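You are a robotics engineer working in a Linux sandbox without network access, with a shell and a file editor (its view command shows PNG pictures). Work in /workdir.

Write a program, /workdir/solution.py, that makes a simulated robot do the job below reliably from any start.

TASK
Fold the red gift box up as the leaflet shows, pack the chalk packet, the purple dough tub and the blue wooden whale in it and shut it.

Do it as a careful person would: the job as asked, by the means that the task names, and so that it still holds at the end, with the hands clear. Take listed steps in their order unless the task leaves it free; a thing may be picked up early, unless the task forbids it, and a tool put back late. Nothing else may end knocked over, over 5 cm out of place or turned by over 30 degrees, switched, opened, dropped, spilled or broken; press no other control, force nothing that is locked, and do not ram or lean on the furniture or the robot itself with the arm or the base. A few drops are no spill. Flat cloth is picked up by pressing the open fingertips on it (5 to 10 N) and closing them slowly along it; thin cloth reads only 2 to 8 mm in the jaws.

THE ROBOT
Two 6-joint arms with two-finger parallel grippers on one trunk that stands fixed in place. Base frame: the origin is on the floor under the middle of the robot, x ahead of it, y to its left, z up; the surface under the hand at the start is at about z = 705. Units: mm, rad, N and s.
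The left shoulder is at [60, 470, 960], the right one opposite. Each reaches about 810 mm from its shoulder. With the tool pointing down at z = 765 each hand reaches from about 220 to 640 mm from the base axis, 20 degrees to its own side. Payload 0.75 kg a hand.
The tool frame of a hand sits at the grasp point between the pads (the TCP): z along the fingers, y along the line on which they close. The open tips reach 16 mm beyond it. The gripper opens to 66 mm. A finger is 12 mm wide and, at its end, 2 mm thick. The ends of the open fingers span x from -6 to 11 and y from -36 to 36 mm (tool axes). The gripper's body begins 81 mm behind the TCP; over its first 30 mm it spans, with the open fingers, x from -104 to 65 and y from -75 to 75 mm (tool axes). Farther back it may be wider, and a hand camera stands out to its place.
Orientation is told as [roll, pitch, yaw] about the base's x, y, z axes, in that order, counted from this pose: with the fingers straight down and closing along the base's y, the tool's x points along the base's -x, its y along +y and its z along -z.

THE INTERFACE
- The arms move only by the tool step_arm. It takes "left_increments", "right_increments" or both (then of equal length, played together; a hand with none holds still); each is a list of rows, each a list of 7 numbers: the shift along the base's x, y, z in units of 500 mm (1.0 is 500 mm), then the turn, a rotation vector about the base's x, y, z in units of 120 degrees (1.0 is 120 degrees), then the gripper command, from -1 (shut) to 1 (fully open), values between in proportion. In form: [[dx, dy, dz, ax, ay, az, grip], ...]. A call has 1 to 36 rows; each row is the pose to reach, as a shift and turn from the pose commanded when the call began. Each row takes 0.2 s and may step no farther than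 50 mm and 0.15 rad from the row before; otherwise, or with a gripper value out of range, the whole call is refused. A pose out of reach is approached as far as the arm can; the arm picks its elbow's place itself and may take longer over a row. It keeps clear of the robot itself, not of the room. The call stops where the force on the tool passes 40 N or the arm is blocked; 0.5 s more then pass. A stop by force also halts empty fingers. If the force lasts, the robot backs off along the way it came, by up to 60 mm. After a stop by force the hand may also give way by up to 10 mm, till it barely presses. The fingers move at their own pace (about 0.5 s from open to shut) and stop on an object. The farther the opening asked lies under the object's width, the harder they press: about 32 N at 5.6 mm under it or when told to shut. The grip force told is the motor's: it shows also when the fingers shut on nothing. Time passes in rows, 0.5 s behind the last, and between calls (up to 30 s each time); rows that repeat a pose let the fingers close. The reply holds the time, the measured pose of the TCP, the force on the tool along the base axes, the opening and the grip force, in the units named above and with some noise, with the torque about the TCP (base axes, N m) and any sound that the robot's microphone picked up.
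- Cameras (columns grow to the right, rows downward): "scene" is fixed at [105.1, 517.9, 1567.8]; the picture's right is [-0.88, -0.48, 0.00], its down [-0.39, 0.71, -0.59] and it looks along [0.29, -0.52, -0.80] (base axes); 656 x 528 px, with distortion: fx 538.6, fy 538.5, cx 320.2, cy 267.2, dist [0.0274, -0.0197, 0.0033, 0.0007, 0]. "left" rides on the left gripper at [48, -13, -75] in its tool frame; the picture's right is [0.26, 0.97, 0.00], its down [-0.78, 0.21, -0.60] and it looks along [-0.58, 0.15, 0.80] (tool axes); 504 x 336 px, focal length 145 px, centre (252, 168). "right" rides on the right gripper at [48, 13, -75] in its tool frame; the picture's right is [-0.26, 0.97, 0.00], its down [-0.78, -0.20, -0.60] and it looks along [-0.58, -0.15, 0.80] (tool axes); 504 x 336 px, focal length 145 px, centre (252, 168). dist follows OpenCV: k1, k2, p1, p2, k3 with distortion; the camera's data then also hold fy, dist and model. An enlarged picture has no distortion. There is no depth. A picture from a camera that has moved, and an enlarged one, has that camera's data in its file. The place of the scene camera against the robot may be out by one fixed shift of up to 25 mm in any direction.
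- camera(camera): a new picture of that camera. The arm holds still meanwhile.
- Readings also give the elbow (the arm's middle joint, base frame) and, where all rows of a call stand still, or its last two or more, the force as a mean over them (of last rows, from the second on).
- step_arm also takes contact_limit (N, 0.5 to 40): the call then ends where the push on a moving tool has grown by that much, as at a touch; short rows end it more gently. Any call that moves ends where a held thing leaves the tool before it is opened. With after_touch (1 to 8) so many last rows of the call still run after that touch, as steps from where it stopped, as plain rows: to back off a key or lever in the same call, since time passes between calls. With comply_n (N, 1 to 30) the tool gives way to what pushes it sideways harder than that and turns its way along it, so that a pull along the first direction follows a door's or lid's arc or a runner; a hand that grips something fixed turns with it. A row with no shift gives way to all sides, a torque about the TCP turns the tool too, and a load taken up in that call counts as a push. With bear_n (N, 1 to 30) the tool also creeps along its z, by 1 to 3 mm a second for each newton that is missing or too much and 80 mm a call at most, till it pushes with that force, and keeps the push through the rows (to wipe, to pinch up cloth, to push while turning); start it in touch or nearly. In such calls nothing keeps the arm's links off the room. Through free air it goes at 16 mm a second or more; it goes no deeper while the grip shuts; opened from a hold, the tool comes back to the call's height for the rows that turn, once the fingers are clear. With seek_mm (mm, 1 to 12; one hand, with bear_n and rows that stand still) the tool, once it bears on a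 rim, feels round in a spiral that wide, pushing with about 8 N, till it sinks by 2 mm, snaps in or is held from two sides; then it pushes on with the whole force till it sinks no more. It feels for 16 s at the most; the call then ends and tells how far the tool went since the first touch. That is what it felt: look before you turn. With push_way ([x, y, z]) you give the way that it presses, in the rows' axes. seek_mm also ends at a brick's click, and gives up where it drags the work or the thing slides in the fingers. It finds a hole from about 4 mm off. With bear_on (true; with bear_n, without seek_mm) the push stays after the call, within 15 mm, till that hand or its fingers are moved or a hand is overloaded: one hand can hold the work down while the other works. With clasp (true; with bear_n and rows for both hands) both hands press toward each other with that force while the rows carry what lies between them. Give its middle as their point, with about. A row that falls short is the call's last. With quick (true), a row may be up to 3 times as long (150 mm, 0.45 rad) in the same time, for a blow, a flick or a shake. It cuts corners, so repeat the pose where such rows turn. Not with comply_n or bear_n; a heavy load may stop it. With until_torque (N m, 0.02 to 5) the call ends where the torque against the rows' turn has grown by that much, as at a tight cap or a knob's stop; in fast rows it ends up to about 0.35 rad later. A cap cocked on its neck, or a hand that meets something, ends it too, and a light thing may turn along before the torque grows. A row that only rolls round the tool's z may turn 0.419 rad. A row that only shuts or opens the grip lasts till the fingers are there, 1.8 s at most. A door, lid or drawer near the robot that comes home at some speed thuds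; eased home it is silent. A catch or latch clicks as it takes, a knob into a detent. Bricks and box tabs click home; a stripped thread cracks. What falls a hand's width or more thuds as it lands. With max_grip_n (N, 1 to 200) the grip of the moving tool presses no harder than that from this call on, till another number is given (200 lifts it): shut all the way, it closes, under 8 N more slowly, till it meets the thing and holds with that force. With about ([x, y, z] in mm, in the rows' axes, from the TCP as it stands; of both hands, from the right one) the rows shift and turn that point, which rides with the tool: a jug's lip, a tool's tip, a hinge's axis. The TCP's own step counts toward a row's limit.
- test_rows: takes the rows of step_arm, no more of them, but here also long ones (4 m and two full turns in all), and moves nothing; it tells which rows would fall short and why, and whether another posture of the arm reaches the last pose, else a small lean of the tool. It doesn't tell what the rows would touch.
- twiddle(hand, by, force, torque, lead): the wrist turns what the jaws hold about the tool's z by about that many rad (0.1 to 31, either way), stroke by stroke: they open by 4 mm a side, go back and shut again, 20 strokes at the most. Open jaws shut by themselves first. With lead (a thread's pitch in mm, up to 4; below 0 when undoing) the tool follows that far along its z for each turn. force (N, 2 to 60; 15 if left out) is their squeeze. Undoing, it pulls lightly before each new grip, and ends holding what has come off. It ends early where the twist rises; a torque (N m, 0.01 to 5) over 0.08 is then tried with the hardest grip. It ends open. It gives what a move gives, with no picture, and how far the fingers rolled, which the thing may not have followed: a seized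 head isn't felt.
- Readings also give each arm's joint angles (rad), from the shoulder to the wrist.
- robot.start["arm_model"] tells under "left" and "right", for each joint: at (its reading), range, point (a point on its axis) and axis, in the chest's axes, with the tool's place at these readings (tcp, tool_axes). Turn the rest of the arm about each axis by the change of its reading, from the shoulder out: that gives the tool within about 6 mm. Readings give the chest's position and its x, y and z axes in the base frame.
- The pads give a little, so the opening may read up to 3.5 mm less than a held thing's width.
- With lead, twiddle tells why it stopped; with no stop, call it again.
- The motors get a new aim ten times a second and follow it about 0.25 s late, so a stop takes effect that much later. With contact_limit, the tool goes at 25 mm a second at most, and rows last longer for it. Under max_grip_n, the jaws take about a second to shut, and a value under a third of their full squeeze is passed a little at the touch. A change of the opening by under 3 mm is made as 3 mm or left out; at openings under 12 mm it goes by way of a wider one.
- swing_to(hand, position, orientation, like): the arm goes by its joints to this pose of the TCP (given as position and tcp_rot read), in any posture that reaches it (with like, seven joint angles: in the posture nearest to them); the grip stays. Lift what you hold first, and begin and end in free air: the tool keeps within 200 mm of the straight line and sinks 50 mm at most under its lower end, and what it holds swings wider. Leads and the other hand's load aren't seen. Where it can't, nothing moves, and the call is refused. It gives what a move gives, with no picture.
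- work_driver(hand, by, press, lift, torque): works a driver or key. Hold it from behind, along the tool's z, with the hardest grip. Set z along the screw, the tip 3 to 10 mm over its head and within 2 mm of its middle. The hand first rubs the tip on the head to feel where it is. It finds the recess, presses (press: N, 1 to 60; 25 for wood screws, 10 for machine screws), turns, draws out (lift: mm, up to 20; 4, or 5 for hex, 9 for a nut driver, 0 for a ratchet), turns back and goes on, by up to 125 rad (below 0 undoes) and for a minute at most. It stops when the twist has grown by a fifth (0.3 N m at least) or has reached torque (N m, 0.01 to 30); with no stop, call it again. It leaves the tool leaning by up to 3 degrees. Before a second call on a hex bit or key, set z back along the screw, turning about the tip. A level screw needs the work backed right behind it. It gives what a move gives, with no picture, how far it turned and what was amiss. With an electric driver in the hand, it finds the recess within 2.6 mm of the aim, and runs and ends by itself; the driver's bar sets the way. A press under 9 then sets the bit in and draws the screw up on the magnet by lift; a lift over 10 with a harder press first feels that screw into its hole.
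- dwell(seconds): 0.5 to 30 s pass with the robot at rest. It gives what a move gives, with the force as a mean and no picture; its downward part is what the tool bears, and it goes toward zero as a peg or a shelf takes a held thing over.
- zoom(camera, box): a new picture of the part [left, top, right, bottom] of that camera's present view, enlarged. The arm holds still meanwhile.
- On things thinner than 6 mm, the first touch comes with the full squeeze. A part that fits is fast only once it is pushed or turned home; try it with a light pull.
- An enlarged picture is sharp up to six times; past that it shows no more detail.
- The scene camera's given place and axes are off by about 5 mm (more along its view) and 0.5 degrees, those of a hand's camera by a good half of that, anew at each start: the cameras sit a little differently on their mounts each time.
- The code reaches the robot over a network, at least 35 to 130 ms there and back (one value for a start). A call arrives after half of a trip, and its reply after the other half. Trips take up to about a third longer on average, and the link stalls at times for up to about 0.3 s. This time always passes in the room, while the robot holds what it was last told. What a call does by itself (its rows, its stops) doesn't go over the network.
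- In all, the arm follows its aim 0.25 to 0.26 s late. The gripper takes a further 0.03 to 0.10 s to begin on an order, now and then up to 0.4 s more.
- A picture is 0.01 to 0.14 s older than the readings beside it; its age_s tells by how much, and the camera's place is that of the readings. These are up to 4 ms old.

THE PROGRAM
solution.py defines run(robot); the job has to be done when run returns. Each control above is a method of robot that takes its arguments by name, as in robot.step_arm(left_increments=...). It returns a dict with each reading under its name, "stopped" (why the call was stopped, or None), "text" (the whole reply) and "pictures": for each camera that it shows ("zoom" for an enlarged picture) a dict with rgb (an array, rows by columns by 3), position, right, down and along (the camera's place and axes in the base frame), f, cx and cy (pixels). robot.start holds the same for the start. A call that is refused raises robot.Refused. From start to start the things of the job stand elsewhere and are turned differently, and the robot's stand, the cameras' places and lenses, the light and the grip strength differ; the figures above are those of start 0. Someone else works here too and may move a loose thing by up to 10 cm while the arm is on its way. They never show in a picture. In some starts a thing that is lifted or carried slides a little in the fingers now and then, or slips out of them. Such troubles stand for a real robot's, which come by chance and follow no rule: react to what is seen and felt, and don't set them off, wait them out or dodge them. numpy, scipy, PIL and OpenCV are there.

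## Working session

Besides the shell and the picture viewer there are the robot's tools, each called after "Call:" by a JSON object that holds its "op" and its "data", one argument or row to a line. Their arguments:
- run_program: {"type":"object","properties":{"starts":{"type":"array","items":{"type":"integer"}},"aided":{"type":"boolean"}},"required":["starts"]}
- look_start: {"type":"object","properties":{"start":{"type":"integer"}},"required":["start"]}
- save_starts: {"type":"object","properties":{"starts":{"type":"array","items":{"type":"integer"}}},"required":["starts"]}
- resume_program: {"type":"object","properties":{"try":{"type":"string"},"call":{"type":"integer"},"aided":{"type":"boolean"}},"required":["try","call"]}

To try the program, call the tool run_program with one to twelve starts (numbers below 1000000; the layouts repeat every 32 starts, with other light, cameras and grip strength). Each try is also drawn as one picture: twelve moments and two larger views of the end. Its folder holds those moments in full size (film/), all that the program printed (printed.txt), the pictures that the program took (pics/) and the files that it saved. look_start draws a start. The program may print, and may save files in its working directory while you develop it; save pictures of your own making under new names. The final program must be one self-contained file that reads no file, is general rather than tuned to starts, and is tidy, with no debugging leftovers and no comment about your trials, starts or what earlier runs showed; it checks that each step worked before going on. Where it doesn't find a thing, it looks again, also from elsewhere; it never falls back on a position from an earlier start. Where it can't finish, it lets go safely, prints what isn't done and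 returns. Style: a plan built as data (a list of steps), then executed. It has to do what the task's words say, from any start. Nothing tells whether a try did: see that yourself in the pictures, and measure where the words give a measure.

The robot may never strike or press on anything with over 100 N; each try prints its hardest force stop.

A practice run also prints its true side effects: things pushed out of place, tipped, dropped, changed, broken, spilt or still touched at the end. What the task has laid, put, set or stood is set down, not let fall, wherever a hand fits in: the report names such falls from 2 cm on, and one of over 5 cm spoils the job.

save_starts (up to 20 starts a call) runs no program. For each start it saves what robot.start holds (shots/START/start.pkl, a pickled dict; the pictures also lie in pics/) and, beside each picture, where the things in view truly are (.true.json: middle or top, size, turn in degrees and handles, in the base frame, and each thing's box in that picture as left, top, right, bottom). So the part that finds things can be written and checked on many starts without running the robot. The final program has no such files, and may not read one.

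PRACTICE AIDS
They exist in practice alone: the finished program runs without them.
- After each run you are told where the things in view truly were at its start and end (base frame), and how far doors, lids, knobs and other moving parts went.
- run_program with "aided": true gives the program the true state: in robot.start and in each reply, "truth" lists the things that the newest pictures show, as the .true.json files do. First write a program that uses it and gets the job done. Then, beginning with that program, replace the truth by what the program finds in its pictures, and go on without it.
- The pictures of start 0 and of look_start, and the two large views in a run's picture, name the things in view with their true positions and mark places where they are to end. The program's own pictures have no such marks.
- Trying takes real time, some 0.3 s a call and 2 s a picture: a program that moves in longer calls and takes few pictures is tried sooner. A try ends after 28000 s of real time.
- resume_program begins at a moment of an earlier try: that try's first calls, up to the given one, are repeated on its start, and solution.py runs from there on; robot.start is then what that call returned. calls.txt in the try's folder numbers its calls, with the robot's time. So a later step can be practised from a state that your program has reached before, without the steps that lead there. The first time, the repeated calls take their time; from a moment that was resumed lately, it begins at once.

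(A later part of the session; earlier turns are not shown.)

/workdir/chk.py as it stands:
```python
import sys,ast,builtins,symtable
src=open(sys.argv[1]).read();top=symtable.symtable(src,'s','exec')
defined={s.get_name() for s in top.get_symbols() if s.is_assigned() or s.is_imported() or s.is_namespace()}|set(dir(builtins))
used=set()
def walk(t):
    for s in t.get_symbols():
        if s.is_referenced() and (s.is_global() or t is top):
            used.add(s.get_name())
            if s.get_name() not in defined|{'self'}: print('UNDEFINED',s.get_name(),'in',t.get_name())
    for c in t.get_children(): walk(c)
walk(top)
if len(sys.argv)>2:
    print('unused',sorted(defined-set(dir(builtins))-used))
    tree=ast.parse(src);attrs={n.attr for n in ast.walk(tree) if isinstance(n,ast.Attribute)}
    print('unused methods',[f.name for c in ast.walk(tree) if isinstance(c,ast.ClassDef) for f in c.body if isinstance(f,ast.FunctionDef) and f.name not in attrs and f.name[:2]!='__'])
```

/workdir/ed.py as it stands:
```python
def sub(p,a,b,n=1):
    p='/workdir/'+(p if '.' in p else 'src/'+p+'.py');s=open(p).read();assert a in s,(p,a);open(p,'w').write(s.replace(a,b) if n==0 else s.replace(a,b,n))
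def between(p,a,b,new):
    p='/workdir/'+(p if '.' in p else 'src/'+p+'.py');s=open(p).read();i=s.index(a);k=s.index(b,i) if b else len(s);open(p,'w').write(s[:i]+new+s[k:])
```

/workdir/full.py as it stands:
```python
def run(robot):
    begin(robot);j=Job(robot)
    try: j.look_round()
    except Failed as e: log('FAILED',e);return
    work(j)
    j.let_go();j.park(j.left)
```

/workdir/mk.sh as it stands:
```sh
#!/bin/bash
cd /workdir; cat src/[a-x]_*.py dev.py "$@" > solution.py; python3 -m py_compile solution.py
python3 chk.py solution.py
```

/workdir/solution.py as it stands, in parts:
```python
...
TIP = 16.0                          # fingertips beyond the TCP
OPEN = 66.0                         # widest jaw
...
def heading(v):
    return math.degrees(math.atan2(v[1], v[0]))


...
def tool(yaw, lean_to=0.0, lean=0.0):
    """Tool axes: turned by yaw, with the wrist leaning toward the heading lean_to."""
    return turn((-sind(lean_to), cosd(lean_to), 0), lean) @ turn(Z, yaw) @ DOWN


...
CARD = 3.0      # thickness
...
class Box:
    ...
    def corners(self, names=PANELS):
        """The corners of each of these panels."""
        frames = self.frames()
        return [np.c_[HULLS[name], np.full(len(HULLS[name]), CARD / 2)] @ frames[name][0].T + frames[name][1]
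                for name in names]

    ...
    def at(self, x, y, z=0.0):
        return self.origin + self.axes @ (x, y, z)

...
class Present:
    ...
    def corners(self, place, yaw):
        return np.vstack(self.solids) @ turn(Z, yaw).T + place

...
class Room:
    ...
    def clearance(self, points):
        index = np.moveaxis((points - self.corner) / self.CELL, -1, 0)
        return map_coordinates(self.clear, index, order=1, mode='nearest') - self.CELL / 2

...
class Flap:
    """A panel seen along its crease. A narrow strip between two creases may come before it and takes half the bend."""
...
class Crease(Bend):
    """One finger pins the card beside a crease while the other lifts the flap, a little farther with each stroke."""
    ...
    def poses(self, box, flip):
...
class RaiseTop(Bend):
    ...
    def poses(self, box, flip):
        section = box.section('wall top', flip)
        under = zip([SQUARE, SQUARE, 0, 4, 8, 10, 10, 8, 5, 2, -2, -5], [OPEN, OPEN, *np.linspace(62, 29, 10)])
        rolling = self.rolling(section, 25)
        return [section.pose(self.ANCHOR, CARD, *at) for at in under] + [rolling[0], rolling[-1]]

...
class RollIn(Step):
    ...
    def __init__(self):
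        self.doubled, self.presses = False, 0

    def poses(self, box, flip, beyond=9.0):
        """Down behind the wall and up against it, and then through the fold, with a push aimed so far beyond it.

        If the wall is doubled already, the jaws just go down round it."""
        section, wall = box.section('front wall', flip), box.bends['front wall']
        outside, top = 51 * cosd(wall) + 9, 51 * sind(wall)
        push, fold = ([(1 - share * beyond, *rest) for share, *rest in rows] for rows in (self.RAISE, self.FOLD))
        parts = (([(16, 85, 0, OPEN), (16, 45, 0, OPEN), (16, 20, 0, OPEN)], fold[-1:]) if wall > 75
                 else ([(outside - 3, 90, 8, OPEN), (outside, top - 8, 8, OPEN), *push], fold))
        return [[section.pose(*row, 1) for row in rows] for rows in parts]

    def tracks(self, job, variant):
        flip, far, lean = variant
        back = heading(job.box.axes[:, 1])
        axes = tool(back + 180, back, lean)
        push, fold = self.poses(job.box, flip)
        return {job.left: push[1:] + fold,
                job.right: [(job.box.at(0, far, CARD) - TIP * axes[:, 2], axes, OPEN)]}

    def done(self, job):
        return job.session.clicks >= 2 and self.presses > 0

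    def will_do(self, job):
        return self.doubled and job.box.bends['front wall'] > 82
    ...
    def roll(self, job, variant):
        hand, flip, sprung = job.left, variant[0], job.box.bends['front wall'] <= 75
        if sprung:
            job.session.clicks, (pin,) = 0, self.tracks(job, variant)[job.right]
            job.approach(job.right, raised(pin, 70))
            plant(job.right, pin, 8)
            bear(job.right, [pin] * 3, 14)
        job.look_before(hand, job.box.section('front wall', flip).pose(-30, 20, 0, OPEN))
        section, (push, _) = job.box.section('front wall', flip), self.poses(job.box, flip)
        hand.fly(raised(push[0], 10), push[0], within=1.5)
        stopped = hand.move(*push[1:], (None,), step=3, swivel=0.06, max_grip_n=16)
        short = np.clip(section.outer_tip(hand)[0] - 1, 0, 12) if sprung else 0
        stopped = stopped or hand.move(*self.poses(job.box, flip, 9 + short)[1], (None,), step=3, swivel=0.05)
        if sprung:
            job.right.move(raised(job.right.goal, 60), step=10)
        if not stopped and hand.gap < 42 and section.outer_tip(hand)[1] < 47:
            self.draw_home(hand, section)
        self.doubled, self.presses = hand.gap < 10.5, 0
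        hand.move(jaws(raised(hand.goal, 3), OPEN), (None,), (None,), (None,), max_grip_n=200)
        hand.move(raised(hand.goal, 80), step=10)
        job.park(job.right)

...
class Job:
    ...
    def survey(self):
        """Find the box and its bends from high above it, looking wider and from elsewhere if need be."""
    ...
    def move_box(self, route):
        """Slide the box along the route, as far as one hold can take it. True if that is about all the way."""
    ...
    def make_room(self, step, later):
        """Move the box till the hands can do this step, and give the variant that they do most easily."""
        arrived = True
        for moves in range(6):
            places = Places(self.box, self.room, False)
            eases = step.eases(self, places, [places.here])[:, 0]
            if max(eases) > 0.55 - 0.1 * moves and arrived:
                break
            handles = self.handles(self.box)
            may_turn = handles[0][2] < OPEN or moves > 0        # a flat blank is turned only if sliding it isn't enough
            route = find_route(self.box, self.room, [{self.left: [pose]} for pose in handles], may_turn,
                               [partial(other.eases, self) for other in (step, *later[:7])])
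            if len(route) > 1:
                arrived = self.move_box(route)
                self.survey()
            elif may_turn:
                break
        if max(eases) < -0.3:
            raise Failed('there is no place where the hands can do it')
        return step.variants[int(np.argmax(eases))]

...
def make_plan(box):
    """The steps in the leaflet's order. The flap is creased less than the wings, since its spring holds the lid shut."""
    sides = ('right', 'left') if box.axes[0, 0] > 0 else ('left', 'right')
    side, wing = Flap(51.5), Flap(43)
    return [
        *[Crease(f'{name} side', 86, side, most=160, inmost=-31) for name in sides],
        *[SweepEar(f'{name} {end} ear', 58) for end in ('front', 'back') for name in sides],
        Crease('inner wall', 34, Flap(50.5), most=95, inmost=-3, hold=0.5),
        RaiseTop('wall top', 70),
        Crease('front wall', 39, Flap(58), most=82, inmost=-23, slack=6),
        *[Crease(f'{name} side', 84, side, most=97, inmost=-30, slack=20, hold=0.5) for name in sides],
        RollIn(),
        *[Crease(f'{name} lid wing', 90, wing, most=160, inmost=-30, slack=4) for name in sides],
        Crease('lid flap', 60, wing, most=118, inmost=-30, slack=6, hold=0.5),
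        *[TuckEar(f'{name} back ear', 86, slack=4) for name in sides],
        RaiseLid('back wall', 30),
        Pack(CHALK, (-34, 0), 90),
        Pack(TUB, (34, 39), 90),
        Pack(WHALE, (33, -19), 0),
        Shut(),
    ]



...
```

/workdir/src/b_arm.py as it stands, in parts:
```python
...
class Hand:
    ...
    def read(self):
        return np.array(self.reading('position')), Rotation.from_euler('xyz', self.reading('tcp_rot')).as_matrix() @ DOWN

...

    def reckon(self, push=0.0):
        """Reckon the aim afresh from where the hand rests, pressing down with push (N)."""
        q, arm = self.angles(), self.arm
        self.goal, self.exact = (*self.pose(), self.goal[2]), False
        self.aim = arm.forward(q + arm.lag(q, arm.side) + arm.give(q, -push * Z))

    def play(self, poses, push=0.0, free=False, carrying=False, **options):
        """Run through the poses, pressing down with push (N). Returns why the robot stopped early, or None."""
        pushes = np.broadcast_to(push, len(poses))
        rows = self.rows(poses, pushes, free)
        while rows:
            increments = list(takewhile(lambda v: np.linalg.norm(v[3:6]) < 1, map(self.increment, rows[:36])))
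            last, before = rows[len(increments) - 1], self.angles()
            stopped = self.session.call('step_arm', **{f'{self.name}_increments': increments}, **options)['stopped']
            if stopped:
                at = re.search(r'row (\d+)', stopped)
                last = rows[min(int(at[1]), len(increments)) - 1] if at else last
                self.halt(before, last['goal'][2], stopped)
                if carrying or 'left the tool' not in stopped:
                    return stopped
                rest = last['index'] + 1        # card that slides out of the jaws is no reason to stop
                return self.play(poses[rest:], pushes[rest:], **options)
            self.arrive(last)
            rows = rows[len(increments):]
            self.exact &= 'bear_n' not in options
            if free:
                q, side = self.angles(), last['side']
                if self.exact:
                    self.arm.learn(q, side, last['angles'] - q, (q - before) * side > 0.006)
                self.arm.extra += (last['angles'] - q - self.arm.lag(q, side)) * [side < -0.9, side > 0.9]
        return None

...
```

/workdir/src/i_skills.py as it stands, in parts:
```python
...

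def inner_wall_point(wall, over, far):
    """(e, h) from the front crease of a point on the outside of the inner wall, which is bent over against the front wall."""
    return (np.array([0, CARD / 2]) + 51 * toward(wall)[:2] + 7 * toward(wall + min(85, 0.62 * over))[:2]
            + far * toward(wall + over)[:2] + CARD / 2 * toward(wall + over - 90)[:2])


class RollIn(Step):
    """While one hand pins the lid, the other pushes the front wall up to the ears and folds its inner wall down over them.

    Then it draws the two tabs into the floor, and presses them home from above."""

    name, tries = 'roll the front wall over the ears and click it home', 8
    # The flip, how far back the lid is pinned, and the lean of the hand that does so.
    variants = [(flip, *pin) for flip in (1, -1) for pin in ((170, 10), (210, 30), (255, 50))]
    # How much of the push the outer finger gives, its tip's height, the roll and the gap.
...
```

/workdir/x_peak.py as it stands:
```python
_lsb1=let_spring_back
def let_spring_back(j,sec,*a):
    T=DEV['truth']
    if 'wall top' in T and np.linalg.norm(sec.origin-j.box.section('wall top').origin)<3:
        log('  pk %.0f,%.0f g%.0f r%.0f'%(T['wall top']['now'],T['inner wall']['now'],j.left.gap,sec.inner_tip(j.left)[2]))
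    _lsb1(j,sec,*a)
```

```bash
cd /workdir; python3 - <<'E'
from ed import *
sub('l_job','''        arrived = True
        for moves in range(6):''','''        settled = self.room.clearance(np.vstack(self.box.corners())).min() > 0      # strokes may drag it against things
        for moves in range(6):''')
sub('l_job','0.55 - 0.1 * moves and arrived:','0.55 - 0.1 * moves and settled:')
sub('l_job','''            if len(route) > 1:
                arrived = self.move_box(route)
                self.survey()
''','''            settled = len(route) == 1 or self.move_box(route)
            if len(route) > 1:
                self.survey()
''')
sub('m_plan',"Crease('inner wall', 34, Flap(50.5), most=95, inmost=-3, hold=0.5)","Crease('inner wall', 43, Flap(50.5), most=95, inmost=-3, slack=14, hold=0.5)")
sub('i_skills','''        back = heading(job.box.axes[:, 1])
        axes = tool(back + 180, back, lean)
        push, fold = self.poses(job.box, flip)
        return {job.left: push[1:] + fold,
                job.right: [(job.box.at(0, far, CARD) - TIP * axes[:, 2], axes, OPEN)]}
''','''        push, fold = self.poses(job.box, flip)
        tracks = {job.left: push[1:] + fold}
        if self.sprung(job.box):
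            back = heading(job.box.axes[:, 1])
            axes = tool(back + 180, back, lean)
            tracks[job.right] = [(job.box.at(0, far, CARD) - TIP * axes[:, 2], axes, OPEN)]
        return tracks
''')
sub('i_skills','''        self.doubled, self.presses = False, 0

''','''        self.doubled, self.presses = False, 0

    def sprung(self, box):
        return box.bends['front wall'] <= 75

''')
sub('i_skills','''        parts = (([(16, 85, 0, OPEN), (16, 45, 0, OPEN), (16, 20, 0, OPEN)], fold[-1:]) if wall > 75
                 else ([(outside - 3, 90, 8, OPEN), (outside, top - 8, 8, OPEN), *push], fold))
''','''        parts = (([(outside - 3, 90, 8, OPEN), (outside, top - 8, 8, OPEN), *push], fold) if self.sprung(box)
                 else ([(16, 85, 0, OPEN), (16, 45, 0, OPEN), (16, 20, 0, OPEN)], fold[-1:]))
''')
sub('i_skills',"job.left, variant[0], job.box.bends['front wall'] <= 75","job.left, variant[0], self.sprung(job.box)")
E
cat src/*.py > solution.py; python3 chk.py solution.py 1; python3 -m py_compile solution.py; wc solution.py; awk 'length>135' solution.py | wc -l; cat src/g_eyes.py
```

```text
unused ['inner_wall_point', 'run']
unused methods ['reckon']
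  2184  14267 112115 solution.py
1
# ---------------------------------------------------------------- looking

def lookout(hand, room, point, yaws, distance, slants=()):
    """A pose from which the hand camera sees a point past the fingers, with its rows along y turned by one of the yaws.

    It leans by one of the slants (heading, lean) if it can, and else as little as it must.
    Where none of this will do, it turns any way, and comes nearer."""
    arm, lens = hand.arm, hand.lens
    tcp, axes = arm.forward(lens['angles'])
    twist, home = 90 - heading(lens['right'] @ axes), heading(arm.shoulder - point)
    for share, turns in product((1, 0.75, 0.55), (yaws, range(0, 360, 30))):
        eye = (lens['position'] - tcp + share * distance * unit(lens['along'] - 0.53 * lens['down'])) @ axes
        for slant in [*slants, *product([home], range(0, 70, 5)), *product((0, home - 70, home + 70), (15, 30))]:
            poses = [(point - r @ eye, r) for r in (tool(yaw - twist, *slant) for yaw in turns)]
            best = max(poses, key=lambda pose: arm.margin([pose]))
            if arm.margin([best]) > 0.2 and is_clear(room, best):
                return best
    raise Failed('a place to look at is out of reach')


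def calibration_poses(arm, point):
    """Poses of many kinds from which the hand sees a point on the table."""
    home, poses = heading(arm.shoulder - point), []
    for distance, yaw, lean_to, lean in [(260, 0, 0, 5), (160, 60, 60, 22), (140, 100, -40, 12), (130, 25, 180, 15),
                                         (130, -45, -70, 28), (120, -90, 120, 12), (110, -20, 20, 30)]:
        for more in range(0, 60, 5):
            r = tool(0, home, more) @ DOWN @ tool(home + 180 + yaw, home + lean_to, lean)
            if arm.margin([(point - distance * r[:, 2], r)]) > 0.15 and -r[2, 2] * distance > 85:
                poses.append((point - distance * r[:, 2], r))
                break
    return poses


def calibrate(arm, pictures, box, trust):
    """Find the arm's joint offsets from pictures of the flat blank, whose place is known to trust (mm).

    Gives the blank and the number of pictures that agree."""
    spread = np.r_[np.radians([1.5, 1.5, 1.5, 2, 2.5, 2]), trust, trust, trust / 5]
    first = np.r_[np.zeros(6), box.origin[:2], box.yaw]
    arm.mount, x, views = find_mount(arm, pictures), first, {}

    def misfit(x):
        origin, axes, rows = np.r_[x[6:8], TABLE], turn(Z, x[8]), [(x - first) / spread]
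        for angles, p, r, weight in views.values():
            true_p, true_r = arm.forward(angles + x[:6])
            rows.append(weight @ np.r_[origin + axes @ p - true_p, np.degrees(log_rot(axes @ r @ true_r.T))])
        return np.concatenate(rows)

    for index in [*range(len(pictures))] * 2:
        cam, guess = arm.camera(pictures[index], x[:6]), box.placed(*x[6:])
        if len(views) < 2:
            guess = locate_box(guess, cam, 80, guess.yaw + np.arange(-8, 9, 2))[0]
        seen, doubt, share = fit_box(guess, cam, [12, 12, 12, 3, 3, 2], {})
        p, r = arm.forward(cam['angles'] + x[:6])
        views.pop(index, None)
        if share > 0.35:
            lever = np.eye(6)
            lever[:3, 3:] = np.radians(np.cross(np.eye(3), p - seen.origin)).T
            noise = lever @ doubt @ lever.T * 4 + np.diag([1.2, 1.2, 1.2, 0.3, 0.3, 0.3]) ** 2
            views[index] = cam['angles'], (p - seen.origin) @ seen.axes, seen.axes.T @ r, np.linalg.inv(np.linalg.cholesky(noise))
            x = least_squares(misfit, x, loss='soft_l1').x
    arm.offsets = x[:6]
    return box.placed(*x[6:]), int(np.sum(np.linalg.norm(misfit(x)[9:].reshape(-1, 6), axis=1) < 5))
```

```bash
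cd /workdir; python3 - <<'E'
from ed import *
between('i_skills','def inner_wall_point','class RollIn','')
between('b_arm','    def reckon','    def play(','')
s=open('src/g_eyes.py').read().replace('misfit','residuals');open('src/g_eyes.py','w').write(s)
E
grep -n "reckon\b\|reckon(" src/*.py dev.py | head; ./mk.sh x_peak.py full.py
```

```text
(no output)
```

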